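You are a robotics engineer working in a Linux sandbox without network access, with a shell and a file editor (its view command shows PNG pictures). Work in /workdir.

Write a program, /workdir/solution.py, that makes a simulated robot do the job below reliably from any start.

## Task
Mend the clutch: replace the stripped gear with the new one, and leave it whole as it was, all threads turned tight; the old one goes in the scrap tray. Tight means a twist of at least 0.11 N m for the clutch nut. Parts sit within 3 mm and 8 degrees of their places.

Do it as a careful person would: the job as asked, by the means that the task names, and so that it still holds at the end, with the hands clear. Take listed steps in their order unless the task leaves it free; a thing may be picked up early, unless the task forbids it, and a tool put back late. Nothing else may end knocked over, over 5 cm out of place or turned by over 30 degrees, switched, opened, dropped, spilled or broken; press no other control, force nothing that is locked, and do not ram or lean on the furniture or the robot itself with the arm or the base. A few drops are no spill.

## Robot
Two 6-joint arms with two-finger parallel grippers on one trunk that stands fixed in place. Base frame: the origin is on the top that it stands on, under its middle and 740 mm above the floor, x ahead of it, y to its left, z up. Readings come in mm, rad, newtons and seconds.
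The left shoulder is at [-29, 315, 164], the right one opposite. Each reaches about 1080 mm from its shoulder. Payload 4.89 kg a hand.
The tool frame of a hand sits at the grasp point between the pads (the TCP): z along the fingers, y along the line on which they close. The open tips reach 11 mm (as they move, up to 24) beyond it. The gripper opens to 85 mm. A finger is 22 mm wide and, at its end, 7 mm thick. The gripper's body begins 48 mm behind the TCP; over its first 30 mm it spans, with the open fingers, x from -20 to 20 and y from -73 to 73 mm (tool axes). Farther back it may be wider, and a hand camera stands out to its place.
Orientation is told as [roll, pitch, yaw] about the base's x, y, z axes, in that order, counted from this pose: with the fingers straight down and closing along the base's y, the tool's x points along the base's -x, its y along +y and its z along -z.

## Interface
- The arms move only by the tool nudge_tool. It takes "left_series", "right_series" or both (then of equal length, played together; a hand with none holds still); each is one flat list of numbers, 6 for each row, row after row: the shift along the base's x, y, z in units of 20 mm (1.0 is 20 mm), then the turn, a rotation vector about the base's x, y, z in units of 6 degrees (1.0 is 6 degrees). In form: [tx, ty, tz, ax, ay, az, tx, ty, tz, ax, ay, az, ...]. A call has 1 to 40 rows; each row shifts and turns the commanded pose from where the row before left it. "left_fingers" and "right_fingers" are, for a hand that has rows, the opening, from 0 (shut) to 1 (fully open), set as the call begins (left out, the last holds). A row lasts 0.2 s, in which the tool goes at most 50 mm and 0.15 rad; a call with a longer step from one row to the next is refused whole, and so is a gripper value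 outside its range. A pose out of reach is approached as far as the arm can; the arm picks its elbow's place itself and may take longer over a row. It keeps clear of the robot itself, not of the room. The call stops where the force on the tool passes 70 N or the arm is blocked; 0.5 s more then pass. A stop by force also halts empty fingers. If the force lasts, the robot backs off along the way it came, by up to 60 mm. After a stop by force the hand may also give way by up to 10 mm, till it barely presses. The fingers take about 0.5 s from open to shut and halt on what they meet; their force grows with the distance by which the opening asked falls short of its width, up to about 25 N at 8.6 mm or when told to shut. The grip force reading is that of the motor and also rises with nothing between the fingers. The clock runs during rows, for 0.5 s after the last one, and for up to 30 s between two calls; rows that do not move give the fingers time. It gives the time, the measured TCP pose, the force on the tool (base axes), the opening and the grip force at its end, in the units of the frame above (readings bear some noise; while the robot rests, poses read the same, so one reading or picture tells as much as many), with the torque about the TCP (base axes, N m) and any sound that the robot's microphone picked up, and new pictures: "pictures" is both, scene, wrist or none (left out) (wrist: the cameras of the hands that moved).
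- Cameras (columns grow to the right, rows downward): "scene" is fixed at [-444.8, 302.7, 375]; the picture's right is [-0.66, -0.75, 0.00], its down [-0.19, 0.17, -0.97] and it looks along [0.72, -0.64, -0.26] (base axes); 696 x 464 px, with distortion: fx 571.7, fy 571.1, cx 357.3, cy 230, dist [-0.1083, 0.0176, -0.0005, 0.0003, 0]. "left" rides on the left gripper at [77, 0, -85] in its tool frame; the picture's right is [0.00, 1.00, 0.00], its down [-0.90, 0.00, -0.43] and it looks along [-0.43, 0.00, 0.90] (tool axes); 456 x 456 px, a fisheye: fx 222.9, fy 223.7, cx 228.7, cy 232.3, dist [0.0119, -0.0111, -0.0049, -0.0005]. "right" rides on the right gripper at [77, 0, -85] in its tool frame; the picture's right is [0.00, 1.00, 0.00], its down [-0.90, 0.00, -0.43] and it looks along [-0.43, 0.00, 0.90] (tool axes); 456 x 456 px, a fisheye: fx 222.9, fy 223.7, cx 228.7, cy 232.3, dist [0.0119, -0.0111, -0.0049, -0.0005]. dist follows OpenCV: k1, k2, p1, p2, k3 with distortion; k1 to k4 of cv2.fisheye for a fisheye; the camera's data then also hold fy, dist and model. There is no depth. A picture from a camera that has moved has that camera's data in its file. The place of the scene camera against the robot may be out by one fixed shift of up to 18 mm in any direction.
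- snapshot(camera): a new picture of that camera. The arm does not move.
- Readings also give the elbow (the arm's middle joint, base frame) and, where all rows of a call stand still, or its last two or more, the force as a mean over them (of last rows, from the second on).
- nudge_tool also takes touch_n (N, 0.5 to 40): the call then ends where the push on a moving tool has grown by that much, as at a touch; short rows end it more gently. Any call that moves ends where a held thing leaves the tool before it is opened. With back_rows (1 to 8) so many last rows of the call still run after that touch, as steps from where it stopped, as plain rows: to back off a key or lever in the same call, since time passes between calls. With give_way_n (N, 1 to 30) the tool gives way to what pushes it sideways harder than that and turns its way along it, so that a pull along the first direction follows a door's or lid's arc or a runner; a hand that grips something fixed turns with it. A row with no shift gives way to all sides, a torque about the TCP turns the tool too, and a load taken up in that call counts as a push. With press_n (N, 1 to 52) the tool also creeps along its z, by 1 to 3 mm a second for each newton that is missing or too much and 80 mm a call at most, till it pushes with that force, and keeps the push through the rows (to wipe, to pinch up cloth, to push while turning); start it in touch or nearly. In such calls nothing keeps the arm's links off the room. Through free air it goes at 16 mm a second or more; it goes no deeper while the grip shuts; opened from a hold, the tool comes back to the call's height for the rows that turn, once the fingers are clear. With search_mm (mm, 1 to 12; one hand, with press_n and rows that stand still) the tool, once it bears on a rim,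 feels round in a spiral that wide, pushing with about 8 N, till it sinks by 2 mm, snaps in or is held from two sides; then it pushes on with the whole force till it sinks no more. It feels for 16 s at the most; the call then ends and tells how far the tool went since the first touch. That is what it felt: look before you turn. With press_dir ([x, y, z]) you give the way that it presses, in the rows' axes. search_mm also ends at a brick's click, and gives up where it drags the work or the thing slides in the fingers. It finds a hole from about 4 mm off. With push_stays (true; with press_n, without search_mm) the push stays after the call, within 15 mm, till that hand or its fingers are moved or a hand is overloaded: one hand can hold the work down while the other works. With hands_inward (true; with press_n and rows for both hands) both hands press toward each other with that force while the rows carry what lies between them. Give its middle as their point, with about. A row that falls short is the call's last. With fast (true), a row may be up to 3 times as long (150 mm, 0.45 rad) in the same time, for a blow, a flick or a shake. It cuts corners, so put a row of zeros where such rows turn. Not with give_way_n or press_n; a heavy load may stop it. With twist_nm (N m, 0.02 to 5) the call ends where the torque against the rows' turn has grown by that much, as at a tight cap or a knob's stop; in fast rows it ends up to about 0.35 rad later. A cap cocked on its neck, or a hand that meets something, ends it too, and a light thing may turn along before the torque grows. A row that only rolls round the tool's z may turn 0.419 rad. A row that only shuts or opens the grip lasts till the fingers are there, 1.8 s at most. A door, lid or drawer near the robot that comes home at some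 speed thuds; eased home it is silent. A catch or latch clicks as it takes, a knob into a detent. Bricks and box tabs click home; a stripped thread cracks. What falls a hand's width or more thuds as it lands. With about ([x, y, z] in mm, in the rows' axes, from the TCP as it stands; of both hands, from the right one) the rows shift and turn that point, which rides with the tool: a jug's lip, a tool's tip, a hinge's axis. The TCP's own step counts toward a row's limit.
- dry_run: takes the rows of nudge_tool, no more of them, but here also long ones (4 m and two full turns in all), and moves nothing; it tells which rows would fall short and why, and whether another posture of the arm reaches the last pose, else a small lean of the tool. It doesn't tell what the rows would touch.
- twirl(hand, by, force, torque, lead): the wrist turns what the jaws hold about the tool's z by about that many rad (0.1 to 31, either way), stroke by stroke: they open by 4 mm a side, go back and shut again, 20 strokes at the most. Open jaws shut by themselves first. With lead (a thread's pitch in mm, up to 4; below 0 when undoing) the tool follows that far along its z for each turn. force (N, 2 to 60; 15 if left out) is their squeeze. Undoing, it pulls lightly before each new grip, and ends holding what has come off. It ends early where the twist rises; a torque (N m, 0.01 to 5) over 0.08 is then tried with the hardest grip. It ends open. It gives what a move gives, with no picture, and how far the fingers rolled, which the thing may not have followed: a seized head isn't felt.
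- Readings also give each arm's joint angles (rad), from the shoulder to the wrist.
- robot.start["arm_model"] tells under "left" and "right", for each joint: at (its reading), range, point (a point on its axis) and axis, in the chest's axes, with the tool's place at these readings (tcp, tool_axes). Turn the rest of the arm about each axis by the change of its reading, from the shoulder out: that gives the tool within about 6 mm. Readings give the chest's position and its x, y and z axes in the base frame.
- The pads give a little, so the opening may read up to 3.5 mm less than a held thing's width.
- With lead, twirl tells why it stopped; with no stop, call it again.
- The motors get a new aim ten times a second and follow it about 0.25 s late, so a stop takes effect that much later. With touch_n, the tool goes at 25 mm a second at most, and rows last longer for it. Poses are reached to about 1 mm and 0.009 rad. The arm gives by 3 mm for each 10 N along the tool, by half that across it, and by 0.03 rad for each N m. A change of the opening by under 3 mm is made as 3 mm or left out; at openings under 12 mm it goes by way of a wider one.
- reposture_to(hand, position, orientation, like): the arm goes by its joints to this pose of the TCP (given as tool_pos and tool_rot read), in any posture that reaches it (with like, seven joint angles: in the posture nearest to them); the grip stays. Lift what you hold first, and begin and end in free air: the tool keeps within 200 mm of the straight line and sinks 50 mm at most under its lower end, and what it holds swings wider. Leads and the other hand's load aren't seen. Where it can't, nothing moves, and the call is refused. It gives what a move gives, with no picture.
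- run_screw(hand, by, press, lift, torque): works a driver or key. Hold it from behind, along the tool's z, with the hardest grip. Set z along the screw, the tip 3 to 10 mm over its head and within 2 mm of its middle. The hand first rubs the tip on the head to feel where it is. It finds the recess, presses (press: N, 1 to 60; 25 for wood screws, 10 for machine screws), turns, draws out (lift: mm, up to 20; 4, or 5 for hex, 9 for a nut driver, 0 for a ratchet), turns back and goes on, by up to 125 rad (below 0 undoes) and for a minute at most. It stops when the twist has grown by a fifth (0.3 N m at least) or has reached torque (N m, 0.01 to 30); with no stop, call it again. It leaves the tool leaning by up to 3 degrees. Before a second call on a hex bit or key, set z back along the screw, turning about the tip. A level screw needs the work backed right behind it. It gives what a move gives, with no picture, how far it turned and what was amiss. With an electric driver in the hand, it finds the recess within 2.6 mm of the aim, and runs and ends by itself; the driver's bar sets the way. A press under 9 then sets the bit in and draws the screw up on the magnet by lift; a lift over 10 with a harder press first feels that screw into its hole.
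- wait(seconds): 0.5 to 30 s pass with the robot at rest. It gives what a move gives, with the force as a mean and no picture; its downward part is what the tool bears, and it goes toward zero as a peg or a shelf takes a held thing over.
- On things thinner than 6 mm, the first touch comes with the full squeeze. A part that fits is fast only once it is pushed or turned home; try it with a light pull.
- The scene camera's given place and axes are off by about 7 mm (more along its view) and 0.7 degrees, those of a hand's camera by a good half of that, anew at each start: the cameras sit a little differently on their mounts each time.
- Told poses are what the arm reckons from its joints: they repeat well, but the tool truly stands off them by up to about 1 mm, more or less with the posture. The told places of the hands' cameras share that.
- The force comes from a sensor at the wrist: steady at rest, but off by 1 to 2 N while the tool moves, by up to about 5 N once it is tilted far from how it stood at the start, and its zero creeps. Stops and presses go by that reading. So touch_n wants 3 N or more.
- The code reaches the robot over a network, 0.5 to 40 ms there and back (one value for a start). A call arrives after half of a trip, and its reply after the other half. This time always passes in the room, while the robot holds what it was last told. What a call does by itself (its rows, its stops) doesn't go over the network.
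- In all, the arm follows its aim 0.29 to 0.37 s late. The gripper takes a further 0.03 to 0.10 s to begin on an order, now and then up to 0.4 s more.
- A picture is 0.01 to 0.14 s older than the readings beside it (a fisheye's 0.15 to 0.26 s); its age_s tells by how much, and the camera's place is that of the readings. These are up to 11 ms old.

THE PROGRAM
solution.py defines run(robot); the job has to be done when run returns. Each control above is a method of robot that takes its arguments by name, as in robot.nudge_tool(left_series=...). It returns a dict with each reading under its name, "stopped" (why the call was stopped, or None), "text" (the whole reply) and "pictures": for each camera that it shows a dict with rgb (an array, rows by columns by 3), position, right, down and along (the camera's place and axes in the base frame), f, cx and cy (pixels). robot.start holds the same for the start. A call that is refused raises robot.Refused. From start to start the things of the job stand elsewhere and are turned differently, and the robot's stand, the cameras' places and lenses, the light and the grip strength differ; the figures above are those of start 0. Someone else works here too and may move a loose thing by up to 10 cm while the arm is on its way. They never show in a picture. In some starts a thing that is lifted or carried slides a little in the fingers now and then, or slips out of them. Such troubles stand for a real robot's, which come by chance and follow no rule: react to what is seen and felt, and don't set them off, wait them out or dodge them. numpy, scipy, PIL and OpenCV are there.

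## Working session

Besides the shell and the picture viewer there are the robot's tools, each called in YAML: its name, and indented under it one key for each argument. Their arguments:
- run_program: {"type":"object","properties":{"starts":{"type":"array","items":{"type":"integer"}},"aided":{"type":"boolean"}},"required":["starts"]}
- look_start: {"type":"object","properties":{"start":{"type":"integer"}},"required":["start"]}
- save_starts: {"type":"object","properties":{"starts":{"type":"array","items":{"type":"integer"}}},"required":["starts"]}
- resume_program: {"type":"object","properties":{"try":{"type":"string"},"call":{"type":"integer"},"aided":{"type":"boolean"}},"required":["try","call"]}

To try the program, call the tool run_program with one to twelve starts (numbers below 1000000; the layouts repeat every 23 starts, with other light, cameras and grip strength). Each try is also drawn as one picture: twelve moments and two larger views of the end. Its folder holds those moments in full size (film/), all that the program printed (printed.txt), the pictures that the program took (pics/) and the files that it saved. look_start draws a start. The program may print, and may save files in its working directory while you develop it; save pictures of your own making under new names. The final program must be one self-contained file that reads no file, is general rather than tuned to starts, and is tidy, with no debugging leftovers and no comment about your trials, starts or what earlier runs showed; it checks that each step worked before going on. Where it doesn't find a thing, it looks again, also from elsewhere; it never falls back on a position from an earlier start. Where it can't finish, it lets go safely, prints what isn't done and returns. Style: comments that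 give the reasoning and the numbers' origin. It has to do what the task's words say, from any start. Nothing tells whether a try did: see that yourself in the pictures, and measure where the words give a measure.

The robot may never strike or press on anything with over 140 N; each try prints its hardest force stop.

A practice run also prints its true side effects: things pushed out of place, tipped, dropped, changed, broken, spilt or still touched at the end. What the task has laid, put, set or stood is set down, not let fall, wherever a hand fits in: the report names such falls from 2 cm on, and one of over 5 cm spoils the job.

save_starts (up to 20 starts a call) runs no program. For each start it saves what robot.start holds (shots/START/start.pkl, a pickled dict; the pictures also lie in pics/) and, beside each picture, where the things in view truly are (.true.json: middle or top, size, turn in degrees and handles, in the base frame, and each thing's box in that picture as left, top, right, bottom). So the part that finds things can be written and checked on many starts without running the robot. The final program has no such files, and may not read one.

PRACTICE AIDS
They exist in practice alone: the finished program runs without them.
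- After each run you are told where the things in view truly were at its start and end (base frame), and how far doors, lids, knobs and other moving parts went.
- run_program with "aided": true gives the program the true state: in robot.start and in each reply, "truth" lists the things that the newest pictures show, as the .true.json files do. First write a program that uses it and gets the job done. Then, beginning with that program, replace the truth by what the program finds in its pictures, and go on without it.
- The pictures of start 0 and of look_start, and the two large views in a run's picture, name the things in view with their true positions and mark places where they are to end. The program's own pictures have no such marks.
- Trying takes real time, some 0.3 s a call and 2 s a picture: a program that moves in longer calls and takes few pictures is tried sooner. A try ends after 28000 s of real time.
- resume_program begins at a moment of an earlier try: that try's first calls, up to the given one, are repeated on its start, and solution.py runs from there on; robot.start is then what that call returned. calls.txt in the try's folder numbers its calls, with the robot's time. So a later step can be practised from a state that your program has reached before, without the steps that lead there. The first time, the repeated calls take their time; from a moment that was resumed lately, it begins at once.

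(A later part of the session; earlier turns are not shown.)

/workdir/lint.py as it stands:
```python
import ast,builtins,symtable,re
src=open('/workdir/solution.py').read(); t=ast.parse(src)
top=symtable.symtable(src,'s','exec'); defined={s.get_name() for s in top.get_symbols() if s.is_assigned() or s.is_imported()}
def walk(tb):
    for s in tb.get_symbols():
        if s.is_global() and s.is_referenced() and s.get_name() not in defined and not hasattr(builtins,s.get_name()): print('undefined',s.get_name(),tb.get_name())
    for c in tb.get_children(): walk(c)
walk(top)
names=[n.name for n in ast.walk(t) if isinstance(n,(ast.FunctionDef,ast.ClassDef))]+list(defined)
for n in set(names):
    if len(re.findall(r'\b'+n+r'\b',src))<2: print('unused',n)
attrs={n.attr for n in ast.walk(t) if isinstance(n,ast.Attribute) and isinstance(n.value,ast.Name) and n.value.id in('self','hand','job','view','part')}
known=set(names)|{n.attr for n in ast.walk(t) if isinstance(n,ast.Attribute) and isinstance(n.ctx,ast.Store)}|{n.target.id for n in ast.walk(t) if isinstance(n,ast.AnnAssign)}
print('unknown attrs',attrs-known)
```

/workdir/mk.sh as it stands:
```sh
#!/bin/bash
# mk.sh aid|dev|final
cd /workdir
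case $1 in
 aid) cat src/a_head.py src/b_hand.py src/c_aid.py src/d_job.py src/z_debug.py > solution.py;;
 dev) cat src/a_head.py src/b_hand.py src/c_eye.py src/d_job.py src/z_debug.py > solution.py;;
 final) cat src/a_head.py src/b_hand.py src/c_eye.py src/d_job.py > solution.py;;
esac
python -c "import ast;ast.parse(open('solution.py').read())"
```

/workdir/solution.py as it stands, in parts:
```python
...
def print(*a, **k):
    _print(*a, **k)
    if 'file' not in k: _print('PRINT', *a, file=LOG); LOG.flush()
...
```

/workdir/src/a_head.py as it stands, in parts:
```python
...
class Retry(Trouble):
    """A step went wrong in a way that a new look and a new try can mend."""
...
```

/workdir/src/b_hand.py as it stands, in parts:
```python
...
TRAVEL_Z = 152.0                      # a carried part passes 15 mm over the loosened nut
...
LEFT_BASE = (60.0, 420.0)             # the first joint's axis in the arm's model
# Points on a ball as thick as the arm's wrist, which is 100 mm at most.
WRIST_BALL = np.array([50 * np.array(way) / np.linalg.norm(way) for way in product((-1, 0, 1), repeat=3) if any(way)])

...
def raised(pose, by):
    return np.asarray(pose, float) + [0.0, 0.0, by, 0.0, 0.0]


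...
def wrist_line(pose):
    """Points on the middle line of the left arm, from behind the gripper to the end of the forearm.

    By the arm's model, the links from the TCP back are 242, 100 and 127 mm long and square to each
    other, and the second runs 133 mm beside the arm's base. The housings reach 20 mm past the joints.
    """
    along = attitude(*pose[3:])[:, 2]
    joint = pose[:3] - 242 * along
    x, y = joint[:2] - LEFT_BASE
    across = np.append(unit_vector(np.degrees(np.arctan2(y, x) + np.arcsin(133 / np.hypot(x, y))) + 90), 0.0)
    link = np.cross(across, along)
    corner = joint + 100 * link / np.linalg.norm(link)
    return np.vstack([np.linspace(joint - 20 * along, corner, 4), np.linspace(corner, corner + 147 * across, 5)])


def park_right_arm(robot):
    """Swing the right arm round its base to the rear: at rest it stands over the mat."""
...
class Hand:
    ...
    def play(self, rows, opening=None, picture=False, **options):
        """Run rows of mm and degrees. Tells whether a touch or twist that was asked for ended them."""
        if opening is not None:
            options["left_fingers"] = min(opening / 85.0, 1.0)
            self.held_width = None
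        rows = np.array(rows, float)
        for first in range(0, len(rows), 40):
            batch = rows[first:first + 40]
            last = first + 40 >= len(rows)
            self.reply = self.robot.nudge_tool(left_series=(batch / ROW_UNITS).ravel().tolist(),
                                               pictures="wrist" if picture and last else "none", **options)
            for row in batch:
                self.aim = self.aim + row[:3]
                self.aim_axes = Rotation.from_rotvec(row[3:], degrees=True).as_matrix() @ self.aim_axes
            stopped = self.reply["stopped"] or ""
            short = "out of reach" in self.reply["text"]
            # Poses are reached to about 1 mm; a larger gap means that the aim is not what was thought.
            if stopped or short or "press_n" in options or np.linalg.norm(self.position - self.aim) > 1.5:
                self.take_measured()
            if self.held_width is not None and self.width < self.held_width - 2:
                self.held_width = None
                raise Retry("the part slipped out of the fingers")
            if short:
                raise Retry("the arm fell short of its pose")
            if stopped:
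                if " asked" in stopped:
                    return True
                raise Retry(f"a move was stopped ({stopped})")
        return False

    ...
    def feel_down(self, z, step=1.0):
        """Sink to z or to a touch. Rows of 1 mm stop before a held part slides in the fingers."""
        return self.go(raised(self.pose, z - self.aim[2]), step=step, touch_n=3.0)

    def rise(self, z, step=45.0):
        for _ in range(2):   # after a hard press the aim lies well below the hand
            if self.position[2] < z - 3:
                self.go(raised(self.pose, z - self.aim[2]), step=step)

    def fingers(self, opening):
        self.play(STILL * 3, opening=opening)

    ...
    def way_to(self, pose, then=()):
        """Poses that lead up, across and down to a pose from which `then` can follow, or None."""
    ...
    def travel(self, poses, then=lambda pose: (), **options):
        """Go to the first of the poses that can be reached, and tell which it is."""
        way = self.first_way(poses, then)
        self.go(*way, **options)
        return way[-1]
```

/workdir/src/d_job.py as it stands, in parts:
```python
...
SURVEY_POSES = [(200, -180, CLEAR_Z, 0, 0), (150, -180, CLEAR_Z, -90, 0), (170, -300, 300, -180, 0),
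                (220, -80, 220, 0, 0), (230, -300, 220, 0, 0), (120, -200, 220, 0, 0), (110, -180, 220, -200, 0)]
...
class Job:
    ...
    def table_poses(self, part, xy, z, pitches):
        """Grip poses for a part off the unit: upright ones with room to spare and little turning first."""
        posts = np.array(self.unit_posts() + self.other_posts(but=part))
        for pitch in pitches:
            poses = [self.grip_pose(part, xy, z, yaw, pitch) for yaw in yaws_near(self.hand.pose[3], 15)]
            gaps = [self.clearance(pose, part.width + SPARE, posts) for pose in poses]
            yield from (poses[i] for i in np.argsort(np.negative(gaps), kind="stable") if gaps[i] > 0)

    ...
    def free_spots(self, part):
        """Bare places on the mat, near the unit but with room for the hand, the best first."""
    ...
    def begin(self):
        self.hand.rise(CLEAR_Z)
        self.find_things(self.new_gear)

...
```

run_program:
  starts: [82,83,87,88,89,90,92,93,94,95]
  aided: true

```text
start 82: the program ran to its end; ended at 922 s after 621 calls; force stops 0; side effects: none; picture: runs/046_start82/film.png
truly, at the start (base frame, mm): drive unit middle [216.0, -163.0, 51.0], turned -64.0 degrees; new gear middle [232.0, -366.0, 17.0], turned -82.0 degrees; pressure plate middle [217.0, -164.0, 71.0], turned -64.0 degrees; clutch spring middle [217.0, -164.0, 85.0], turned -64.0 degrees; clutch nut middle [217.0, -164.0, 98.0], turned -64.0 degrees; stripped gear middle [217.0, -164.0, 62.0], turned -64.0 degrees; scrap tray top [200.0, -25.0, 4.0], turned -90.0 degrees; leaflet middle [393.0, -149.0, 133.0], turned -93.0 degrees; gear stand middle [232.0, -366.0, 9.0], turned -82.0 degrees; scrap tray middle [200.0, -25.0, 11.0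], turned -90.0 degrees
truly, at the end (base frame, mm): drive unit middle [217.0, -168.0, 51.0], turned -64.0 degrees; new gear middle [218.0, -170.0, 61.0], turned -144.0 degrees; pressure plate middle [218.0, -170.0, 71.0], turned -54.0 degrees; clutch spring middle [218.0, -170.0, 85.0], turned 112.0 degrees; clutch nut middle [218.0, -170.0, 98.0], turned 44.0 degrees; stripped gear middle [199.0, -25.0, 8.0], turned -4.0 degrees; scrap tray top [200.0, -25.0, 4.0], turned -90.0 degrees; leaflet middle [393.0, -149.0, 133.0], turned -93.0 degrees; scrap tray middle [200.0, -25.0, 11.0], turned -90.0 degrees; gear stand middle [232.0, -366.0, 9.0], turned -82.0 degrees
the part slipped out of the fingers; trying again
DROP new gear [ 216. -167.  105.]
the part slipped out of the fingers; trying again
DROP new gear [ 216. -166.  108.]
the part slipped out of the fingers; trying again
DROP clutch spring [ 220. -271.   25.]
the part slipped out of the fingers; trying again
the part slipped out of the fingers; trying again
DROP clutch spring [ 119. -153.   15.]
the part slipped out of the fingers; trying again
The clutch is mended.

start 83: the program ran to its end; ended at 724 s after 505 calls; force stops 0; side effects: none; picture: runs/046_start83/film.png
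truly, at the start (base frame, mm): drive unit middle [266.0, -194.0, 51.0], turned -116.0 degrees; new gear middle [173.0, -331.0, 17.0], turned -101.0 degrees; pressure plate middle [265.0, -196.0, 71.0], turned -116.0 degrees; clutch spring middle [265.0, -196.0, 85.0], turned -116.0 degrees; clutch nut middle [265.0, -196.0, 98.0], turned -116.0 degrees; stripped gear middle [265.0, -196.0, 62.0], turned -116.0 degrees; scrap tray top [200.0, -25.0, 4.0], turned -90.0 degrees; leaflet middle [431.0, -164.0, 133.0], turned -90.0 degrees; scrap tray middle [200.0, -25.0, 11.0], turned -90.0 degrees; gear stand middle [173.0, -331.0, 9.0], turned -101.0 degrees; yellow plug middle [180.0, 253.0, 5.0], turned -90.0 degrees
truly, at the end (base frame, mm): drive unit middle [266.0, -197.0, 51.0], turned -116.0 degrees; new gear middle [265.0, -199.0, 61.0], turned -42.0 degrees; pressure plate middle [265.0, -199.0, 71.0], turned -119.0 degrees; clutch spring middle [265.0, -199.0, 85.0], turned -147.0 degrees; clutch nut middle [265.0, -199.0, 98.0], turned -14.0 degrees; stripped gear middle [201.0, -25.0, 8.0], turned -174.0 degrees; scrap tray top [200.0, -25.0, 4.0], turned -90.0 degrees; leaflet middle [431.0, -164.0, 133.0], turned -90.0 degrees; scrap tray middle [200.0, -25.0, 11.0], turned -90.0 degrees; gear stand middle [173.0, -331.0, 9.0], turned -101.0 degrees
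DROP clutch nut [ 265. -198.  108.]
the part slipped out of the fingers; trying again
DROP clutch spring [ 264. -199.  108.]
the part slipped out of the fingers; trying again
DROP clutch spring [ 270. -300.   25.]
the part slipped out of the fingers; trying again
DROP pressure plate [ 210. -129.   24.]
the part slipped out of the fingers; trying again
The clutch is mended.

start 87: the program ran to its end; ended at 775 s after 526 calls; force stops 0; side effects: none; picture: runs/046_start87/film.png
truly, at the start (base frame, mm): drive unit middle [103.0, -195.0, 51.0], turned -42.0 degrees; new gear middle [146.0, -307.0, 17.0], turned -83.0 degrees; pressure plate middle [104.0, -197.0, 71.0], turned -42.0 degrees; clutch spring middle [104.0, -197.0, 85.0], turned -42.0 degrees; clutch nut middle [104.0, -197.0, 98.0], turned -42.0 degrees; stripped gear middle [104.0, -197.0, 62.0], turned -42.0 degrees; scrap tray top [200.0, -25.0, 4.0], turned -90.0 degrees; leaflet middle [398.0, -162.0, 133.0], turned -89.0 degrees; scrap tray middle [200.0, -25.0, 11.0], turned -90.0 degrees
truly, at the end (base frame, mm): drive unit middle [102.0, -199.0, 51.0], turned -39.0 degrees; new gear middle [103.0, -200.0, 61.0], turned -22.0 degrees; pressure plate middle [103.0, -200.0, 71.0], turned -40.0 degrees; clutch spring middle [104.0, -201.0, 85.0], turned -42.0 degrees; clutch nut middle [104.0, -201.0, 98.0], turned -123.0 degrees; stripped gear middle [200.0, -24.0, 8.0], turned 7.0 degrees; scrap tray top [200.0, -25.0, 4.0], turned -90.0 degrees; leaflet middle [406.0, -164.0, 133.0], turned -87.0 degrees; gear stand middle [146.0, -307.0, 9.0], turned -83.0 degrees; scrap tray middle [200.0, -25.0, 11.0], turned -90.0 degrees
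DROP clutch nut [ 171. -141.   26.]
the part slipped out of the fingers; trying again
DROP pressure plate [ 106. -199.  108.]
the part slipped out of the fingers; trying again
DROP pressure plate [ 230. -230.   24.]
the part slipped out of the fingers; trying again
DROP stripped gear [201. -25.  29.]
the part slipped out of the fingers; trying again
The clutch is mended.

start 88: the program ran to its end; ended at 750 s after 525 calls; force stops 0; side effects: none; picture: runs/046_start88/film.png
truly, at the start (base frame, mm): drive unit middle [71.0, -187.0, 51.0], turned -77.0 degrees; new gear middle [198.0, -332.0, 17.0], turned -64.0 degrees; pressure plate middle [71.0, -189.0, 71.0], turned -77.0 degrees; clutch spring middle [71.0, -189.0, 85.0], turned -77.0 degrees; clutch nut middle [71.0, -189.0, 98.0], turned -77.0 degrees; stripped gear middle [71.0, -189.0, 62.0], turned -77.0 degrees; scrap tray top [200.0, -25.0, 4.0], turned -90.0 degrees; leaflet middle [406.0, -81.0, 133.0], turned -85.0 degrees; scrap tray middle [200.0, -25.0, 11.0], turned -90.0 degrees; gear stand middle [198.0, -332.0, 9.0], turned -64.0 degrees
truly, at the end (base frame, mm): drive unit middle [76.0, -188.0, 51.0], turned -76.0 degrees; new gear middle [77.0, -190.0, 61.0], turned -141.0 degrees; pressure plate middle [76.0, -189.0, 71.0], turned -83.0 degrees; clutch spring middle [76.0, -190.0, 85.0], turned -48.0 degrees; clutch nut middle [76.0, -190.0, 98.0], turned 19.0 degrees; stripped gear middle [202.0, -25.0, 8.0], turned 4.0 degrees; scrap tray top [200.0, -25.0, 4.0], turned -90.0 degrees; leaflet middle [406.0, -81.0, 133.0], turned -85.0 degrees; scrap tray middle [200.0, -25.0, 11.0], turned -90.0 degrees; gear stand middle [198.0, -332.0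, 9.0], turned -64.0 degrees
DROP stripped gear [202. -26.  28.]
the part slipped out of the fingers; trying again
DROP new gear [ 199. -332.   28.]
the part slipped out of the fingers; trying again
DROP new gear [  74. -190.  106.]
the part slipped out of the fingers; trying again
DROP new gear [  74. -190.  106.]
the part slipped out of the fingers; trying again
The clutch is mended.

start 89: the program ran to its end; ended at 713 s after 510 calls; force stops 0; side effects: none; picture: runs/046_start89/film.png
truly, at the start (base frame, mm): drive unit middle [262.0, -116.0, 51.0], turned -120.0 degrees; new gear middle [199.0, -336.0, 17.0], turned -127.0 degrees; pressure plate middle [261.0, -118.0, 71.0], turned -120.0 degrees; clutch spring middle [261.0, -118.0, 85.0], turned -120.0 degrees; clutch nut middle [261.0, -118.0, 98.0], turned -120.0 degrees; stripped gear middle [261.0, -118.0, 62.0], turned -120.0 degrees; scrap tray top [122.0, -145.0, 4.0], turned -178.0 degrees; leaflet middle [429.0, -190.0, 133.0], turned -90.0 degrees; gear stand middle [199.0, -336.0, 9.0], turned -127.0 degrees; scrap tray middle [122.0, -145.0, 11.0], turned -178.0 degrees
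truly, at the end (base frame, mm): drive unit middle [263.0, -116.0, 51.0], turned -122.0 degrees; new gear middle [262.0, -118.0, 61.0], turned -71.0 degrees; pressure plate middle [262.0, -118.0, 71.0], turned -111.0 degrees; clutch spring middle [262.0, -118.0, 85.0], turned -125.0 degrees; clutch nut middle [262.0, -118.0, 98.0], turned -46.0 degrees; stripped gear middle [123.0, -145.0, 8.0], turned -175.0 degrees; scrap tray top [122.0, -145.0, 4.0], turned -178.0 degrees; leaflet middle [429.0, -190.0, 133.0], turned -90.0 degrees; scrap tray middle [122.0, -145.0, 11.0], turned -178.0 degrees; gear stand middle [199.0, -336.0, 9.0], turned -127.0 degrees
DROP new gear [ 261. -117.  106.]
the part slipped out of the fingers; trying again
the fingers did not find the pressure plate; trying again
DROP clutch spring [ 262. -117.  106.]
the part slipped out of the fingers; trying again
The clutch is mended.

start 90: the program ran to its end; ended at 838 s after 578 calls; force stops 0; side effects: none; picture: runs/046_start90/film.png
truly, at the start (base frame, mm): drive unit middle [243.0, -163.0, 51.0], turned -65.0 degrees; new gear middle [257.0, -293.0, 17.0], turned -64.0 degrees; pressure plate middle [243.0, -165.0, 71.0], turned -65.0 degrees; clutch spring middle [243.0, -165.0, 85.0], turned -65.0 degrees; clutch nut middle [243.0, -165.0, 98.0], turned -65.0 degrees; stripped gear middle [243.0, -165.0, 62.0], turned -65.0 degrees; scrap tray top [94.0, -222.0, 4.0], turned 20.0 degrees; leaflet middle [420.0, -178.0, 133.0], turned -92.0 degrees
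truly, at the end (base frame, mm): drive unit middle [243.0, -166.0, 51.0], turned -65.0 degrees; new gear middle [244.0, -168.0, 61.0], turned -135.0 degrees; pressure plate middle [244.0, -168.0, 71.0], turned -146.0 degrees; clutch nut middle [244.0, -168.0, 98.0], turned 10.0 degrees; stripped gear middle [94.0, -223.0, 8.0], turned 5.0 degrees; scrap tray top [94.0, -222.0, 4.0], turned 20.0 degrees; leaflet middle [420.0, -178.0, 133.0], turned -92.0 degrees; scrap tray middle [94.0, -222.0, 11.0], turned 20.0 degrees; gear stand middle [257.0, -293.0, 9.0], turned -64.0 degrees
DROP new gear [ 258. -292.   28.]
the part slipped out of the fingers; trying again
DROP pressure plate [ 246. -165.  106.]
the part slipped out of the fingers; trying again
DROP pressure plate [ 245. -165.  108.]
the part slipped out of the fingers; trying again
DROP pressure plate [ 245. -166.  106.]
the part slipped out of the fingers; trying again
the pressure plate has slid in the fingers; trying again
The clutch is mended.

start 92: the program ran to its end; ended at 864 s after 856 calls; force stops 0; side effects: none; picture: runs/046_start92/film.png
truly, at the start (base frame, mm): drive unit middle [109.0, -219.0, 51.0], turned -76.0 degrees; new gear middle [155.0, -342.0, 17.0], turned -84.0 degrees; pressure plate middle [109.0, -221.0, 71.0], turned -76.0 degrees; clutch spring middle [109.0, -221.0, 85.0], turned -76.0 degrees; clutch nut middle [109.0, -221.0, 98.0], turned -76.0 degrees; stripped gear middle [109.0, -221.0, 62.0], turned -76.0 degrees; scrap tray top [200.0, -25.0, 4.0], turned -90.0 degrees; leaflet middle [382.0, -156.0, 133.0], turned -87.0 degrees; scrap tray middle [200.0, -25.0, 11.0], turned -90.0 degrees
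truly, at the end (base frame, mm): drive unit middle [111.0, -222.0, 51.0], turned -73.0 degrees; new gear middle [112.0, -224.0, 61.0], turned -18.0 degrees; pressure plate middle [112.0, -224.0, 71.0], turned -83.0 degrees; clutch spring middle [112.0, -224.0, 85.0], turned -135.0 degrees; clutch nut middle [112.0, -224.0, 98.0], turned 32.0 degrees; stripped gear middle [200.0, -25.0, 8.0], turned 5.0 degrees; scrap tray top [200.0, -25.0, 4.0], turned -90.0 degrees; leaflet middle [382.0, -156.0, 133.0], turned -87.0 degrees; scrap tray middle [200.0, -25.0, 11.0], turned -90.0 degrees; gear stand middle [155.0, -342.0, 9.0], turned -84.0 degrees
the part slipped out of the fingers; trying again
the part slipped out of the fingers; trying again
DROP new gear [ 155. -343.   13.]
the part slipped out of the fingers; trying again
DROP clutch spring [  22. -200.   15.]
the part slipped out of the fingers; trying again
DROP clutch spring [  61. -130.   10.]
the part slipped out of the fingers; trying again
DROP clutch nut [ 237. -136.   15.]
the part slipped out of the fingers; trying again
The clutch is mended.

start 93: the program ran to its end; ended at 670 s after 508 calls; force stops 0; side effects: none; picture: runs/046_start93/film.png
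truly, at the start (base frame, mm): drive unit middle [136.0, -205.0, 51.0], turned -86.0 degrees; new gear middle [161.0, -327.0, 17.0], turned -110.0 degrees; pressure plate middle [136.0, -207.0, 71.0], turned -86.0 degrees; clutch spring middle [136.0, -207.0, 85.0], turned -86.0 degrees; clutch nut middle [136.0, -207.0, 98.0], turned -86.0 degrees; stripped gear middle [136.0, -207.0, 62.0], turned -86.0 degrees; scrap tray top [150.0, -25.0, 4.0], turned -90.0 degrees; leaflet middle [329.0, -108.0, 133.0], turned -82.0 degrees; gear stand middle [161.0, -327.0, 9.0], turned -110.0 degrees; scrap tray middle [150.0, -25.0, 11.0], turned -90.0 degrees
truly, at the end (base frame, mm): drive unit middle [137.0, -209.0, 51.0], turned -93.0 degrees; new gear middle [137.0, -211.0, 61.0], turned -89.0 degrees; pressure plate middle [137.0, -211.0, 71.0], turned -134.0 degrees; clutch spring middle [138.0, -210.0, 85.0], turned -53.0 degrees; clutch nut middle [137.0, -211.0, 98.0], turned -14.0 degrees; stripped gear middle [152.0, -24.0, 8.0], turned 5.0 degrees; scrap tray top [150.0, -25.0, 4.0], turned -90.0 degrees; leaflet middle [329.0, -108.0, 133.0], turned -82.0 degrees; gear stand middle [159.0, -327.0, 9.0], turned -110.0 degrees; scrap tray middle [150.0, -25.0, 11.0], turned -90.0 degrees
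DROP clutch nut [  50. -201.   26.]
the part slipped out of the fingers; trying again
DROP new gear [ 159. -327.   13.]
the part slipped out of the fingers; trying again
DROP clutch nut [ 138. -206.  106.]
the part slipped out of the fingers; trying again
The clutch is mended.

start 94: the program ran to its end; ended at 823 s after 567 calls; force stops 0; side effects: none; picture: runs/046_start94/film.png
truly, at the start (base frame, mm): drive unit middle [127.0, -161.0, 51.0], turned -94.0 degrees; new gear middle [163.0, -313.0, 17.0], turned -127.0 degrees; pressure plate middle [127.0, -163.0, 71.0], turned -94.0 degrees; clutch spring middle [127.0, -163.0, 85.0], turned -94.0 degrees; clutch nut middle [127.0, -163.0, 98.0], turned -94.0 degrees; stripped gear middle [127.0, -163.0, 62.0], turned -94.0 degrees; scrap tray top [200.0, -25.0, 4.0], turned -90.0 degrees; leaflet middle [377.0, -142.0, 133.0], turned -89.0 degrees; scrap tray middle [200.0, -25.0, 11.0], turned -90.0 degrees; gear stand middle [163.0, -313.0, 9.0], turned -127.0 degrees
truly, at the end (base frame, mm): drive unit middle [127.0, -162.0, 51.0], turned -96.0 degrees; new gear middle [126.0, -163.0, 61.0], turned -46.0 degrees; pressure plate middle [126.0, -163.0, 71.0], turned -115.0 degrees; clutch spring middle [126.0, -163.0, 85.0], turned -123.0 degrees; clutch nut middle [127.0, -164.0, 98.0], turned -28.0 degrees; stripped gear middle [200.0, -25.0, 8.0], turned -175.0 degrees; scrap tray top [200.0, -25.0, 4.0], turned -90.0 degrees; leaflet middle [377.0, -142.0, 133.0], turned -89.0 degrees; gear stand middle [163.0, -313.0, 9.0], turned -127.0 degrees; scrap tray middle [200.0, -25.0, 11.0], turned -90.0 degrees
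DROP clutch nut [ 128. -164.  109.]
the part slipped out of the fingers; trying again
DROP clutch spring [  50. -180.   10.]
the part slipped out of the fingers; trying again
DROP new gear [ 127. -163.  106.]
the part slipped out of the fingers; trying again
the fingers did not find the clutch spring; trying again
DROP clutch spring [ 127. -163.  106.]
the part slipped out of the fingers; trying again
The clutch is mended.

start 95: the program ran to its end; ended at 838 s after 591 calls; force stops 0; side effects: none; picture: runs/046_start95/film.png
truly, at the start (base frame, mm): drive unit middle [202.0, -177.0, 51.0], turned -53.0 degrees; new gear middle [150.0, -311.0, 17.0], turned -90.0 degrees; pressure plate middle [203.0, -178.0, 71.0], turned -53.0 degrees; clutch spring middle [203.0, -178.0, 85.0], turned -53.0 degrees; clutch nut middle [203.0, -178.0, 98.0], turned -53.0 degrees; stripped gear middle [203.0, -178.0, 62.0], turned -53.0 degrees; scrap tray top [59.0, -200.0, 4.0], turned 160.0 degrees; leaflet middle [376.0, -154.0, 133.0], turned -89.0 degrees; gear stand middle [150.0, -311.0, 9.0], turned -90.0 degrees; scrap tray middle [59.0, -200.0, 11.0], turned 160.0 degrees
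truly, at the end (base frame, mm): drive unit middle [202.0, -177.0, 51.0], turned -52.0 degrees; new gear middle [204.0, -179.0, 61.0], turned -43.0 degrees; pressure plate middle [204.0, -179.0, 71.0], turned -66.0 degrees; clutch spring middle [204.0, -179.0, 85.0], turned 4.0 degrees; clutch nut middle [204.0, -179.0, 98.0], turned 26.0 degrees; stripped gear middle [60.0, -200.0, 8.0], turned 5.0 degrees; scrap tray top [59.0, -200.0, 4.0], turned 160.0 degrees; leaflet middle [376.0, -154.0, 133.0], turned -89.0 degrees; scrap tray middle [59.0, -200.0, 11.0], turned 160.0 degrees; gear stand middle [150.0, -311.0, 9.0], turned -90.0 degrees
DROP pressure plate [ 204. -179.  108.]
the part slipped out of the fingers; trying again
DROP clutch spring [ 150. -220.   15.]
the part slipped out of the fingers; trying again
DROP clutch nut [ 204. -177.  106.]
the part slipped out of the fingers; trying again
DROP clutch nut [ 203. -177.  106.]
the part slipped out of the fingers; trying again
The clutch is mended.
```

```bash
cd /workdir && grep -l "MOVED leaflet" runs/0[2-4]*/log.txt; for f in $(grep -l "MOVED leaflet" runs/0[3-4]*/log.txt); do grep -B7 "MOVED leaflet" $f | cut -c1-200 | tail -12; done; grep "= far_edge" runs/046_start87/log.txt | head -3; grep -h "fingers did not find" -B12 runs/046_start89/log.txt runs/046_start94/log.txt | cut -c1-210 | grep -v "^   view"
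```

```text
runs/023_start0/log.txt
runs/024_start1/log.txt
runs/046_start87/log.txt
533.3 _inj<go<tip_back<stand_up 10 35.5  pos [166.6, -108.2, 51.5] aim [166.6, -107.3, 51.3, 80.0, -8.0] F [0.1, -0.6, 0.0] Tz 0.02 w 35.1 0.0 
535.4 _inj<go<feel_down<close_on 7 None {'touch_n': 3.0} pos [166.6, -108.2, 25.8] aim [166.6, -107.3, 26.3, 80.0, -8.0] F [0.1, -0.4, 0.3] Tz 0.03 w 35.1 0.0 
536.7 _inj<weigh<close_on<tip_back 3 None  pos [166.6, -108.2, 25.8] aim [166.6, -107.3, 26.3, 80.0, -8.0] F [0.1, -0.4, 0.2] Tz 0.03 w 35.1 0.0 
538.2 _inj<fingers<close_on<tip_back 3 12.5  pos [166.5, -108.2, 26.0] aim [166.6, -107.3, 26.3, 80.0, -8.0] F [-0.1, -0.5, 0.9] Tz 0.01 w 21.9 36.7 
552.0 _inj<go<set_down<lay_aside 60 None  pos [231.0, -169.1, 44.5] aim [231.7, -168.9, 44.5, -85.0, 70.0] F [-1.1, -2.1, -2.0] Tz -0.15 w 21.9 36.8 
      MOVED clutch nut [167.0, -106.0, 7.0] -> [229.0, -151.0, 37.0] rel [0.4, -0.1, 19.1] -> [-0.8, -0.4, 19.7] tilt 180 102 yaw -97.0 108.0
553.9 _inj<go<feel_down<set_down 6 None {'touch_n': 3.0} pos [231.1, -169.9, 29.7] aim [231.7, -168.9, 29.5, -85.0, 70.0] F [-1.0, -2.0, -1.9] Tz -0.13 w 21.9 36.2 ['the left forearm leant on somethin
      MOVED leaflet [398.0, -162.0, 133.0] -> [402.0, -163.0, 133.0] rel [80.4, 167.1, -37.2] -> [94.1, 170.9, -43.2] tilt 0 0 yaw -89.0 -88.0
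556.3 _inj<go<feel_down<set_down 20 None {'touch_n': 3.0} pos [231.4, -170.1, 21.4] aim [231.4, -170.1, 21.4, -84.8, 69.8] F [0.7, -1.6, 2.1] Tz 0.02 w 21.9 36.2 ['the left forearm leant on something,
      MOVED leaflet [402.0, -163.0, 133.0] -> [406.0, -164.0, 133.0] rel [94.1, 170.9, -43.2] -> [101.4, 174.5, -47.4] tilt 0 0 yaw -88.0 -87.0
   = far_edge [298.0, 0.0]
   = far_edge [302.0, 0.0]
   = far_edge [298.1, -0.01]
401.8 _inj<fingers<release<mount 3 59.0  pos [261.1, -117.2, 79.8] aim [261.1, -117.2, 79.9, -118.9, 0.3] F [-0.2, 0.2, 0.5] Tz -0.01 w 59.7 0.1 
403.4 _inj<go<rise<mount 5 None  pos [261.1, -117.4, 152.0] aim [261.1, -117.2, 152.0, -118.9, 0.3] F [-0.3, 0.1, -0.4] Tz 0.0 w 59.7 0.0 
405.5 _inj<go<travel<take_from_table 6 30.0  pos [260.1, -239.7, 74.4] aim [260.0, -240.0, 74.4, -115.0, 0.0] F [-0.3, 0.5, 0.6] Tz 0.02 w 29.6 0.1 
406.3 _inj<picture<view<_dbg_view 1 None  pos [260.1, -239.7, 74.3] aim [260.0, -240.0, 74.4, -115.0, 0.0] F [-0.5, 0.5, 0.4] Tz 0.01 w 29.6 0.1 
   = find_part pressure plate [259.15, -241.24]
407.2 _inj<go<take_from_table<fetch 1 None  pos [259.5, -241.1, 54.5] aim [259.2, -241.2, 54.4, -115.0, 0.0] F [-0.2, 0.3, 0.4] Tz 0.0 w 29.6 0.1 
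      MOVED pressure plate [260.0, -241.0, 7.0] -> [219.0, -241.0, 7.0] rel [-1.1, 0.3, 67.3] -> [-16.9, -36.8, 47.5] tilt 0 1 yaw -118.0 -114.0
409.2 _inj<go<feel_down<close_on 7 None {'touch_n': 3.0} pos [259.5, -240.9, 29.2] aim [259.2, -241.2, 29.4, -115.0, 0.0] F [-1.0, -0.1, 0.5] Tz 0.0 w 29.6 0.0 
      MOVED pressure plate [219.0, -241.0, 7.0] -> [197.0, -240.0, 7.0] rel [-16.9, -36.8, 47.5] -> [-25.5, -57.1, 22.1] tilt 1 0 yaw -114.0 -109.0
410.4 _inj<weigh<close_on<take_from_table 3 None  pos [259.5, -241.0, 29.2] aim [259.2, -241.2, 29.4, -115.0, 0.0] F [-0.7, 0.1, 0.5] Tz 0.01 w 29.6 0.1 
411.8 _inj<fingers<close_on<take_from_table 3 7.5  pos [259.5, -240.9, 29.2] aim [259.2, -241.2, 29.4, -115.0, 0.0] F [-0.7, 0.1, 0.5] Tz 0.0 w 7.2 0.0 
PRINT the fingers did not find the pressure plate; trying again
--
   = posture clutch spring [  49.9 -180.1] [    0. -2010.] 
533.9 _inj<go<travel<take_from_table 4 25.0  pos [49.0, -180.4, 71.4] aim [49.9, -180.1, 71.4, 35.0, 0.0] F [0.6, -0.7, 0.7] Tz 0.02 w 25.7 0.0 
534.8 _inj<picture<view<_dbg_view 1 None  pos [49.1, -180.1, 71.0] aim [49.9, -180.1, 71.4, 35.0, 0.0] F [0.3, -0.6, 1.0] Tz 0.01 w 25.7 0.0 
   = find_part clutch spring [49.8, -179.36]
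535.7 _inj<go<take_from_table<fetch 1 None  pos [48.5, -179.2, 51.1] aim [49.8, -179.4, 51.4, 35.0, 0.0] F [0.2, -0.2, 1.1] Tz 0.02 w 25.7 0.0 
      MOVED clutch spring [50.0, -180.0, 7.0] -> [56.0, -122.0, 7.0] rel [-0.7, -0.8, 64.0] -> [-38.7, 42.4, 44.4] tilt 0 0 yaw -102.0 -109.0
537.8 _inj<go<feel_down<close_on 7 None {'touch_n': 3.0} pos [49.1, -179.2, 26.3] aim [49.8, -179.4, 26.4, 35.0, 0.0] F [0.3, -0.8, 0.8] Tz 0.01 w 25.7 0.1 
      MOVED clutch spring [56.0, -122.0, 7.0] -> [58.0, -101.0, 7.0] rel [-38.7, 42.4, 44.4] -> [-51.9, 59.0, 19.7] tilt 0 0 yaw -109.0 -111.0
539.1 _inj<weigh<close_on<take_from_table 3 None  pos [49.1, -179.3, 26.3] aim [49.8, -179.4, 26.4, 35.0, 0.0] F [0.4, -0.7, 0.8] Tz 0.01 w 25.7 0.2 
540.6 _inj<fingers<close_on<take_from_table 3 7.5  pos [49.1, -179.3, 26.3] aim [49.8, -179.4, 26.4, 35.0, 0.0] F [0.4, -0.7, 0.8] Tz 0.01 w 7.4 0.0 
PRINT the fingers did not find the clutch spring; trying again
```

```bash
cd /workdir && grep -h -o -E "\['[^]]*\]$" runs/0[3-4]*/log.txt | sed -E 's/[0-9]+(\.[0-9]+)?/N/g' | cut -c1-150 | sort | uniq -c | sort -rn | head -20; grep -l "leant" runs/0*/log.txt
```

```text
    523 ['stopped in row N (left hand): the force on the tool changed by as much as was asked; the commanded pose now l']
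    191 ['stopped in row N (left hand): the force on the tool changed by as much as was asked; the commanded pose now li']
     84 ['hardest press of base, trunk or arm so far: N N', 'stops so far: N']
     67 ['stopped in row N (left hand): the torque grew by the amount asked; the commanded pose is now the measured one']
      6 ['stopped in row N (left hand): the held thing left the tool; the commanded pose is now the measured one']
      3 ['heard: thud', 'stopped in row N (left hand): the held thing left the tool; the commanded pose is now the measured one']
      3 ['hardest press of base, trunk or arm so far: N N', 'stops so far: N', 'stopped in row N (left hand): the force on the tool changed by as much as was 
      2 ['stops so far: N, the hardest at N N']
      1 ['the left forearm leant on something, up to N N']
      1 ['the left forearm leant on something, up to N N', 'stopped in row N (left hand): the force on the tool changed by as much as was asked; the commanded
      1 ['the left forearm leant on something, up to N N', 'hardest press of base, trunk or arm so far: N N', 'stops so far: N']
      1 ['the left forearm leant on something, up to N N', 'hardest press of base, trunk or arm so far: N N', 'stops so far: N', 'stopped in row N (left hand)
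      1 ['hardest press of base, trunk or arm so far: N N', 'stops so far: N', 'stopped in row N (left hand): the torque grew by the amount asked; the command
runs/024_start1/log.txt
runs/043_start109/log.txt
runs/046_start87/log.txt
```

```bash
cd /workdir && python - <<'E'
s=open('src/b_hand.py').read()
def rep(old,new):
    global s
    assert s.count(old)==1,old
    s=s.replace(old,new)
rep('''    other, and the second runs 133 mm beside the arm's base. The housings reach 20 mm past the joints.
''','''    other, and the second runs 133 mm beside the arm's base. The line runs on past the first and the
    last joint, by 20 and 55 mm, for the caps of their housings.
''')
rep("corner + 147 * across, 5)","corner + 182 * across, 6)")
rep('''# Points on a ball as thick as the arm's wrist, which is 100 mm at most.
WRIST_BALL = np.array([50 * ''','''# Points on a ball as thick as the housings of the arm's wrist, rounded up to 110 mm.
WRIST_BALL = np.array([55 * ''')
rep('''            if short:
                raise Retry("the arm fell short of its pose")
''','''            if short or "leant on" in self.reply["text"]:
                raise Retry("the arm fell short of its pose" if short else "the arm brushed against something")
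''')
open('src/b_hand.py','w').write(s)
E
./mk.sh final; python lint.py
cat > src/t_lean.py <<'E'

def run(robot):
    job = Job(robot); hand = job.hand; part = job.spring
    park_right_arm(robot); job.begin()
    rng = np.random.default_rng()
    hand.fingers(11)
    good = []
    spots = job.free_spots(part)[::3]
    for k, xy in enumerate(spots):
        poses = list(job.table_poses(part, xy, 0.0, [70.0]))[:4]
        for pose in poses:
            if hand.way_to(raised(pose, 25), [raised(pose, -2)]):
                good.append((k, pose)); break
        if len(good) >= 25: break
    print(len(spots), 'spots;', len(good), 'good; first', good[0][0] if good else None, end=': ')
    order = [0, int(np.argmax([g[1][0] + 200 * np.cos(np.radians(g[1][3])) for g in good])), int(np.argmax([g[1][1] for g in good])), *rng.integers(len(good), size=2)] if good else []
    for i in dict.fromkeys(order):
        pose = good[i][1]
        try:
            hand.travel([raised(pose, 25)])
            t = hand.feel_down(pose[2], step=3.0)
            print(np.round(pose[[0, 1, 3]]).astype(int).tolist(), 'TOUCH' if t else '', end='')
        except Retry as e:
            print(np.round(pose).tolist(), 'FAIL', e, end=' ')
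        hand.rise(TRAVEL_Z)
    hand.travel([SURVEY_POSES[0]])
    print()
E
cat src/a_head.py src/b_hand.py src/c_eye.py src/d_job.py src/t_lean.py > solution.py
```

```text
unknown attrs set()
```

run_program:
  starts: [1,3,8,10,12,15,16,18,21,22]
  aided: true

```text
start 1: the program ran to its end; ended at 110 s after 545 calls; force stops 0; side effects: none; picture: runs/047_start1/film.png
truly, at the start (base frame, mm): drive unit middle [136.0, -205.0, 51.0], turned -86.0 degrees; new gear middle [161.0, -327.0, 17.0], turned -110.0 degrees; pressure plate middle [136.0, -207.0, 71.0], turned -86.0 degrees; clutch spring middle [136.0, -207.0, 85.0], turned -86.0 degrees; clutch nut middle [136.0, -207.0, 98.0], turned -86.0 degrees; stripped gear middle [136.0, -207.0, 62.0], turned -86.0 degrees; scrap tray top [150.0, -25.0, 4.0], turned -90.0 degrees; leaflet middle [329.0, -108.0, 133.0], turned -82.0 degrees; scrap tray middle [150.0, -25.0, 11.0], turned -90.0 degrees
truly, at the end (base frame, mm): drive unit middle [136.0, -205.0, 51.0], turned -86.0 degrees; new gear middle [161.0, -327.0, 17.0], turned -110.0 degrees; pressure plate middle [136.0, -207.0, 71.0], turned -86.0 degrees; clutch spring middle [136.0, -207.0, 85.0], turned -86.0 degrees; clutch nut middle [136.0, -207.0, 98.0], turned -86.0 degrees; stripped gear middle [136.0, -207.0, 62.0], turned -86.0 degrees; scrap tray top [150.0, -25.0, 4.0], turned -90.0 degrees; leaflet middle [329.0, -108.0, 133.0], turned -82.0 degrees; gear stand middle [161.0, -327.0, 9.0], turned -110.0 degrees; scrap tray middle [150.0, -25.0, 11.0], turned -90.0 degrees
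82 spots; 17 good; first 27: [89, -138, -160] TOUCH[61, -80, -115] [61, -70, -115] [72, -143, -145]

start 3: the program ran to its end; ended at 85 s after 218 calls; force stops 0; side effects: none; picture: runs/047_start3/film.png
truly, at the start (base frame, mm): drive unit middle [201.0, -177.0, 51.0], turned -53.0 degrees; new gear middle [150.0, -312.0, 17.0], turned -90.0 degrees; pressure plate middle [203.0, -178.0, 71.0], turned -53.0 degrees; clutch spring middle [203.0, -178.0, 85.0], turned -53.0 degrees; clutch nut middle [203.0, -178.0, 98.0], turned -53.0 degrees; stripped gear middle [203.0, -178.0, 62.0], turned -53.0 degrees; scrap tray top [59.0, -200.0, 4.0], turned 160.0 degrees; leaflet middle [376.0, -154.0, 133.0], turned -89.0 degrees
truly, at the end (base frame, mm): drive unit middle [201.0, -177.0, 51.0], turned -53.0 degrees; new gear middle [150.0, -312.0, 17.0], turned -90.0 degrees; pressure plate middle [203.0, -178.0, 71.0], turned -53.0 degrees; clutch spring middle [203.0, -178.0, 85.0], turned -53.0 degrees; clutch nut middle [203.0, -178.0, 98.0], turned -53.0 degrees; stripped gear middle [203.0, -178.0, 62.0], turned -53.0 degrees; scrap tray top [59.0, -200.0, 4.0], turned 160.0 degrees; leaflet middle [376.0, -154.0, 133.0], turned -89.0 degrees; scrap tray middle [59.0, -200.0, 11.0], turned 160.0 degrees; gear stand middle [150.0, -312.0, 9.0], turned -90.0 degrees
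94 spots; 11 good; first 24: [152, -43, -145] [126, -22, -100]

start 8: the program ran to its end; ended at 107 s after 312 calls; force stops 0; side effects: none; picture: runs/047_start8/film.png
truly, at the start (base frame, mm): drive unit middle [5.0, -154.0, 51.0], turned -70.0 degrees; new gear middle [30.0, -270.0, 17.0], turned -101.0 degrees; pressure plate middle [5.0, -155.0, 71.0], turned -70.0 degrees; clutch nut middle [5.0, -155.0, 98.0], turned -70.0 degrees; stripped gear middle [5.0, -155.0, 62.0], turned -70.0 degrees; scrap tray top [205.0, -205.0, 4.0], turned -158.0 degrees; leaflet middle [379.0, -240.0, 133.0], turned -90.0 degrees; scrap tray middle [205.0, -205.0, 11.0], turned -158.0 degrees
truly, at the end (base frame, mm): drive unit middle [5.0, -154.0, 51.0], turned -70.0 degrees; new gear middle [30.0, -270.0, 17.0], turned -101.0 degrees; pressure plate middle [5.0, -155.0, 71.0], turned -70.0 degrees; clutch nut middle [5.0, -155.0, 98.0], turned -70.0 degrees; stripped gear middle [5.0, -155.0, 62.0], turned -70.0 degrees; scrap tray top [205.0, -205.0, 4.0], turned -158.0 degrees; leaflet middle [379.0, -240.0, 133.0], turned -90.0 degrees; scrap tray middle [205.0, -205.0, 11.0], turned -158.0 degrees; gear stand middle [30.0, -270.0, 9.0], turned -101.0 degrees
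121 spots; 7 good; first 66: [206, -37, -130] TOUCH[83, -68, -55] TOUCH[146, -32, -100] TOUCH[112, -32, -85] TOUCH

start 10: the program ran to its end; ended at 113 s after 465 calls; force stops 0; side effects: none; picture: runs/047_start10/film.png
truly, at the start (base frame, mm): drive unit middle [162.0, -200.0, 51.0], turned -85.0 degrees; new gear middle [34.0, -288.0, 17.0], turned -60.0 degrees; pressure plate middle [163.0, -202.0, 71.0], turned -85.0 degrees; clutch spring middle [163.0, -202.0, 85.0], turned -85.0 degrees; clutch nut middle [163.0, -202.0, 98.0], turned -85.0 degrees; stripped gear middle [163.0, -202.0, 62.0], turned -85.0 degrees; scrap tray top [150.0, -25.0, 4.0], turned -90.0 degrees; leaflet middle [375.0, -140.0, 133.0], turned -84.0 degrees; scrap tray middle [150.0, -25.0, 11.0], turned -90.0 degrees
truly, at the end (base frame, mm): drive unit middle [162.0, -200.0, 51.0], turned -85.0 degrees; new gear middle [34.0, -288.0, 17.0], turned -60.0 degrees; pressure plate middle [163.0, -202.0, 71.0], turned -85.0 degrees; clutch nut middle [163.0, -202.0, 98.0], turned -85.0 degrees; stripped gear middle [163.0, -202.0, 62.0], turned -85.0 degrees; scrap tray top [150.0, -25.0, 4.0], turned -90.0 degrees; leaflet middle [375.0, -140.0, 133.0], turned -84.0 degrees; scrap tray middle [150.0, -25.0, 11.0], turned -90.0 degrees; gear stand middle [34.0, -288.0, 9.0], turned -60.0 degrees
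83 spots; 18 good; first 10: [69, -168, -160] [61, -100, -115] [76, -127, -130] TOUCH[36, -127, -130]

start 12: the program ran to its end; ended at 83 s after 813 calls; force stops 0; side effects: none; picture: runs/047_start12/film.png
truly, at the start (base frame, mm): drive unit middle [60.0, -130.0, 51.0], turned -74.0 degrees; new gear middle [253.0, -245.0, 17.0], turned -124.0 degrees; pressure plate middle [60.0, -131.0, 71.0], turned -74.0 degrees; clutch spring middle [60.0, -131.0, 85.0], turned -74.0 degrees; clutch nut middle [60.0, -131.0, 98.0], turned -74.0 degrees; stripped gear middle [60.0, -131.0, 62.0], turned -74.0 degrees; scrap tray top [238.0, -102.0, 4.0], turned 98.0 degrees; leaflet middle [429.0, -190.0, 133.0], turned -90.0 degrees; gear stand middle [253.0, -245.0, 9.0], turned -124.0 degrees; scrap tray middle [238.0, -102.0, 11.0], turned 98.0 degrees
truly, at the end (base frame, mm): drive unit middle [60.0, -130.0, 51.0], turned -74.0 degrees; new gear middle [253.0, -245.0, 17.0], turned -124.0 degrees; pressure plate middle [60.0, -131.0, 71.0], turned -74.0 degrees; clutch nut middle [60.0, -131.0, 98.0], turned -74.0 degrees; stripped gear middle [60.0, -131.0, 62.0], turned -74.0 degrees; scrap tray top [238.0, -102.0, 4.0], turned 98.0 degrees; leaflet middle [429.0, -190.0, 133.0], turned -90.0 degrees; scrap tray middle [238.0, -102.0, 11.0], turned 98.0 degrees; gear stand middle [253.0, -245.0, 9.0], turned -124.0 degrees
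149 spots; 1 good; first 13: [128, -181, -70] TOUCH

start 15: the program ran to its end; ended at 113 s after 611 calls; force stops 0; side effects: none; picture: runs/047_start15/film.png
truly, at the start (base frame, mm): drive unit middle [266.0, -177.0, 51.0], turned -74.0 degrees; new gear middle [255.0, -300.0, 17.0], turned -86.0 degrees; pressure plate middle [267.0, -179.0, 71.0], turned -74.0 degrees; clutch spring middle [267.0, -179.0, 85.0], turned -74.0 degrees; clutch nut middle [267.0, -179.0, 98.0], turned -74.0 degrees; stripped gear middle [267.0, -179.0, 62.0], turned -74.0 degrees; scrap tray top [110.0, -182.0, 4.0], turned -167.0 degrees; leaflet middle [430.0, -186.0, 133.0], turned -90.0 degrees; gear stand middle [255.0, -300.0, 9.0], turned -86.0 degrees
truly, at the end (base frame, mm): drive unit middle [266.0, -177.0, 51.0], turned -74.0 degrees; new gear middle [255.0, -300.0, 17.0], turned -86.0 degrees; pressure plate middle [267.0, -179.0, 71.0], turned -74.0 degrees; clutch spring middle [267.0, -179.0, 85.0], turned -74.0 degrees; clutch nut middle [267.0, -179.0, 98.0], turned -74.0 degrees; stripped gear middle [267.0, -179.0, 62.0], turned -74.0 degrees; scrap tray top [110.0, -182.0, 4.0], turned -168.0 degrees; leaflet middle [430.0, -186.0, 133.0], turned -90.0 degrees; scrap tray middle [110.0, -182.0, 11.0], turned -168.0 degrees; gear stand middle [255.0, -300.0, 9.0], turned -86.0 degrees
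152 spots; 8 good; first 25: [232, -43, -145] TOUCH[162, -22, -85] [232, -13, -145] TOUCH[212, -23, -145]

start 16: the program ran to its end; ended at 107 s after 293 calls; force stops 0; side effects: none; picture: runs/047_start16/film.png
truly, at the start (base frame, mm): drive unit middle [83.0, -141.0, 51.0], turned -101.0 degrees; new gear middle [216.0, -352.0, 17.0], turned -113.0 degrees; pressure plate middle [82.0, -143.0, 71.0], turned -101.0 degrees; clutch spring middle [82.0, -143.0, 85.0], turned -101.0 degrees; clutch nut middle [82.0, -143.0, 98.0], turned -101.0 degrees; stripped gear middle [82.0, -143.0, 62.0], turned -101.0 degrees; scrap tray top [205.0, -220.0, 4.0], turned 57.0 degrees; leaflet middle [407.0, -196.0, 133.0], turned -93.0 degrees; gear stand middle [216.0, -352.0, 9.0], turned -113.0 degrees; scrap tray middle [205.0, -220.0, 11.0], turned 57.0 degrees
truly, at the end (base frame, mm): drive unit middle [83.0, -141.0, 51.0], turned -101.0 degrees; new gear middle [216.0, -352.0, 17.0], turned -113.0 degrees; pressure plate middle [82.0, -143.0, 71.0], turned -101.0 degrees; clutch spring middle [82.0, -143.0, 85.0], turned -101.0 degrees; clutch nut middle [82.0, -143.0, 98.0], turned -101.0 degrees; stripped gear middle [82.0, -143.0, 62.0], turned -101.0 degrees; scrap tray top [205.0, -220.0, 4.0], turned 57.0 degrees; leaflet middle [407.0, -196.0, 133.0], turned -93.0 degrees; scrap tray middle [205.0, -220.0, 11.0], turned 57.0 degrees; gear stand middle [216.0, -352.0, 9.0], turned -113.0 degrees
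106 spots; 8 good; first 34: [182, -32, -85] TOUCH[168, -21, -70] TOUCH[241, -20, -115] [236, -42, -100] TOUCH

start 18: the program ran to its end; ended at 96 s after 434 calls; force stops 0; side effects: none; picture: runs/047_start18/film.png
truly, at the start (base frame, mm): drive unit middle [103.0, -195.0, 51.0], turned -42.0 degrees; new gear middle [146.0, -307.0, 17.0], turned -83.0 degrees; pressure plate middle [104.0, -197.0, 71.0], turned -42.0 degrees; clutch spring middle [104.0, -197.0, 85.0], turned -42.0 degrees; clutch nut middle [104.0, -197.0, 98.0], turned -42.0 degrees; stripped gear middle [104.0, -197.0, 62.0], turned -42.0 degrees; scrap tray top [200.0, -25.0, 4.0], turned -90.0 degrees; leaflet middle [398.0, -162.0, 133.0], turned -89.0 degrees; scrap tray middle [200.0, -25.0, 11.0], turned -90.0 degrees
truly, at the end (base frame, mm): drive unit middle [103.0, -195.0, 51.0], turned -42.0 degrees; new gear middle [146.0, -307.0, 17.0], turned -83.0 degrees; pressure plate middle [104.0, -197.0, 71.0], turned -42.0 degrees; clutch nut middle [104.0, -197.0, 98.0], turned -42.0 degrees; stripped gear middle [104.0, -197.0, 62.0], turned -42.0 degrees; scrap tray top [200.0, -25.0, 4.0], turned -90.0 degrees; leaflet middle [398.0, -162.0, 133.0], turned -89.0 degrees; gear stand middle [146.0, -307.0, 9.0], turned -83.0 degrees; scrap tray middle [200.0, -25.0, 11.0], turned -90.0 degrees
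126 spots; 4 good; first 52: [246, -182, -100] TOUCH[236, -132, -100] TOUCH[246, -172, -100] TOUCH

start 21: the program ran to its end; ended at 127 s after 325 calls; force stops 0; side effects: none; picture: runs/047_start21/film.png
truly, at the start (base frame, mm): drive unit middle [243.0, -163.0, 51.0], turned -65.0 degrees; new gear middle [257.0, -293.0, 17.0], turned -64.0 degrees; pressure plate middle [243.0, -165.0, 71.0], turned -65.0 degrees; clutch spring middle [243.0, -165.0, 85.0], turned -65.0 degrees; clutch nut middle [243.0, -165.0, 98.0], turned -65.0 degrees; stripped gear middle [243.0, -165.0, 62.0], turned -65.0 degrees; scrap tray top [94.0, -222.0, 4.0], turned 20.0 degrees; leaflet middle [420.0, -178.0, 133.0], turned -92.0 degrees
truly, at the end (base frame, mm): drive unit middle [243.0, -163.0, 51.0], turned -65.0 degrees; new gear middle [257.0, -293.0, 17.0], turned -64.0 degrees; pressure plate middle [243.0, -165.0, 71.0], turned -65.0 degrees; clutch nut middle [243.0, -165.0, 98.0], turned -65.0 degrees; stripped gear middle [243.0, -165.0, 62.0], turned -65.0 degrees; scrap tray top [94.0, -222.0, 4.0], turned 20.0 degrees; leaflet middle [420.0, -178.0, 133.0], turned -92.0 degrees; scrap tray middle [94.0, -222.0, 11.0], turned 20.0 degrees; gear stand middle [257.0, -293.0, 9.0], turned -64.0 degrees
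139 spots; 25 good; first 12: [192, -63, -145] TOUCH[142, -22, -85] TOUCH[222, -13, -145] TOUCH[42, -133, -145] TOUCH[126, -37, -130] TOUCH

start 22: the program ran to its end; ended at 86 s after 442 calls; force stops 0; side effects: none; picture: runs/047_start22/film.png
truly, at the start (base frame, mm): drive unit middle [62.0, -178.0, 51.0], turned -40.0 degrees; new gear middle [208.0, -378.0, 17.0], turned -107.0 degrees; pressure plate middle [63.0, -180.0, 71.0], turned -40.0 degrees; clutch spring middle [63.0, -180.0, 85.0], turned -40.0 degrees; clutch nut middle [63.0, -180.0, 98.0], turned -40.0 degrees; stripped gear middle [63.0, -180.0, 62.0], turned -40.0 degrees; scrap tray top [219.0, -136.0, 4.0], turned 174.0 degrees; leaflet middle [425.0, -229.0, 133.0], turned -88.0 degrees; scrap tray middle [219.0, -136.0, 11.0], turned 174.0 degrees; gear stand middle [208.0, -378.0, 9.0], turned -107.0 degrees; yellow plug middle [180.0, 253.0, 5.0], turned -90.0 degrees
truly, at the end (base frame, mm): drive unit middle [62.0, -178.0, 51.0], turned -40.0 degrees; new gear middle [208.0, -378.0, 17.0], turned -107.0 degrees; pressure plate middle [63.0, -180.0, 71.0], turned -40.0 degrees; clutch spring middle [63.0, -180.0, 85.0], turned -40.0 degrees; clutch nut middle [63.0, -180.0, 98.0], turned -40.0 degrees; stripped gear middle [63.0, -180.0, 62.0], turned -40.0 degrees; scrap tray top [219.0, -136.0, 4.0], turned 174.0 degrees; scrap tray middle [219.0, -136.0, 11.0], turned 174.0 degrees; leaflet middle [425.0, -229.0, 133.0], turned -88.0 degrees; gear stand middle [208.0, -378.0, 9.0], turned -107.0 degrees
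146 spots; 1 good; first 34: [186, -32, -100] TOUCH
```

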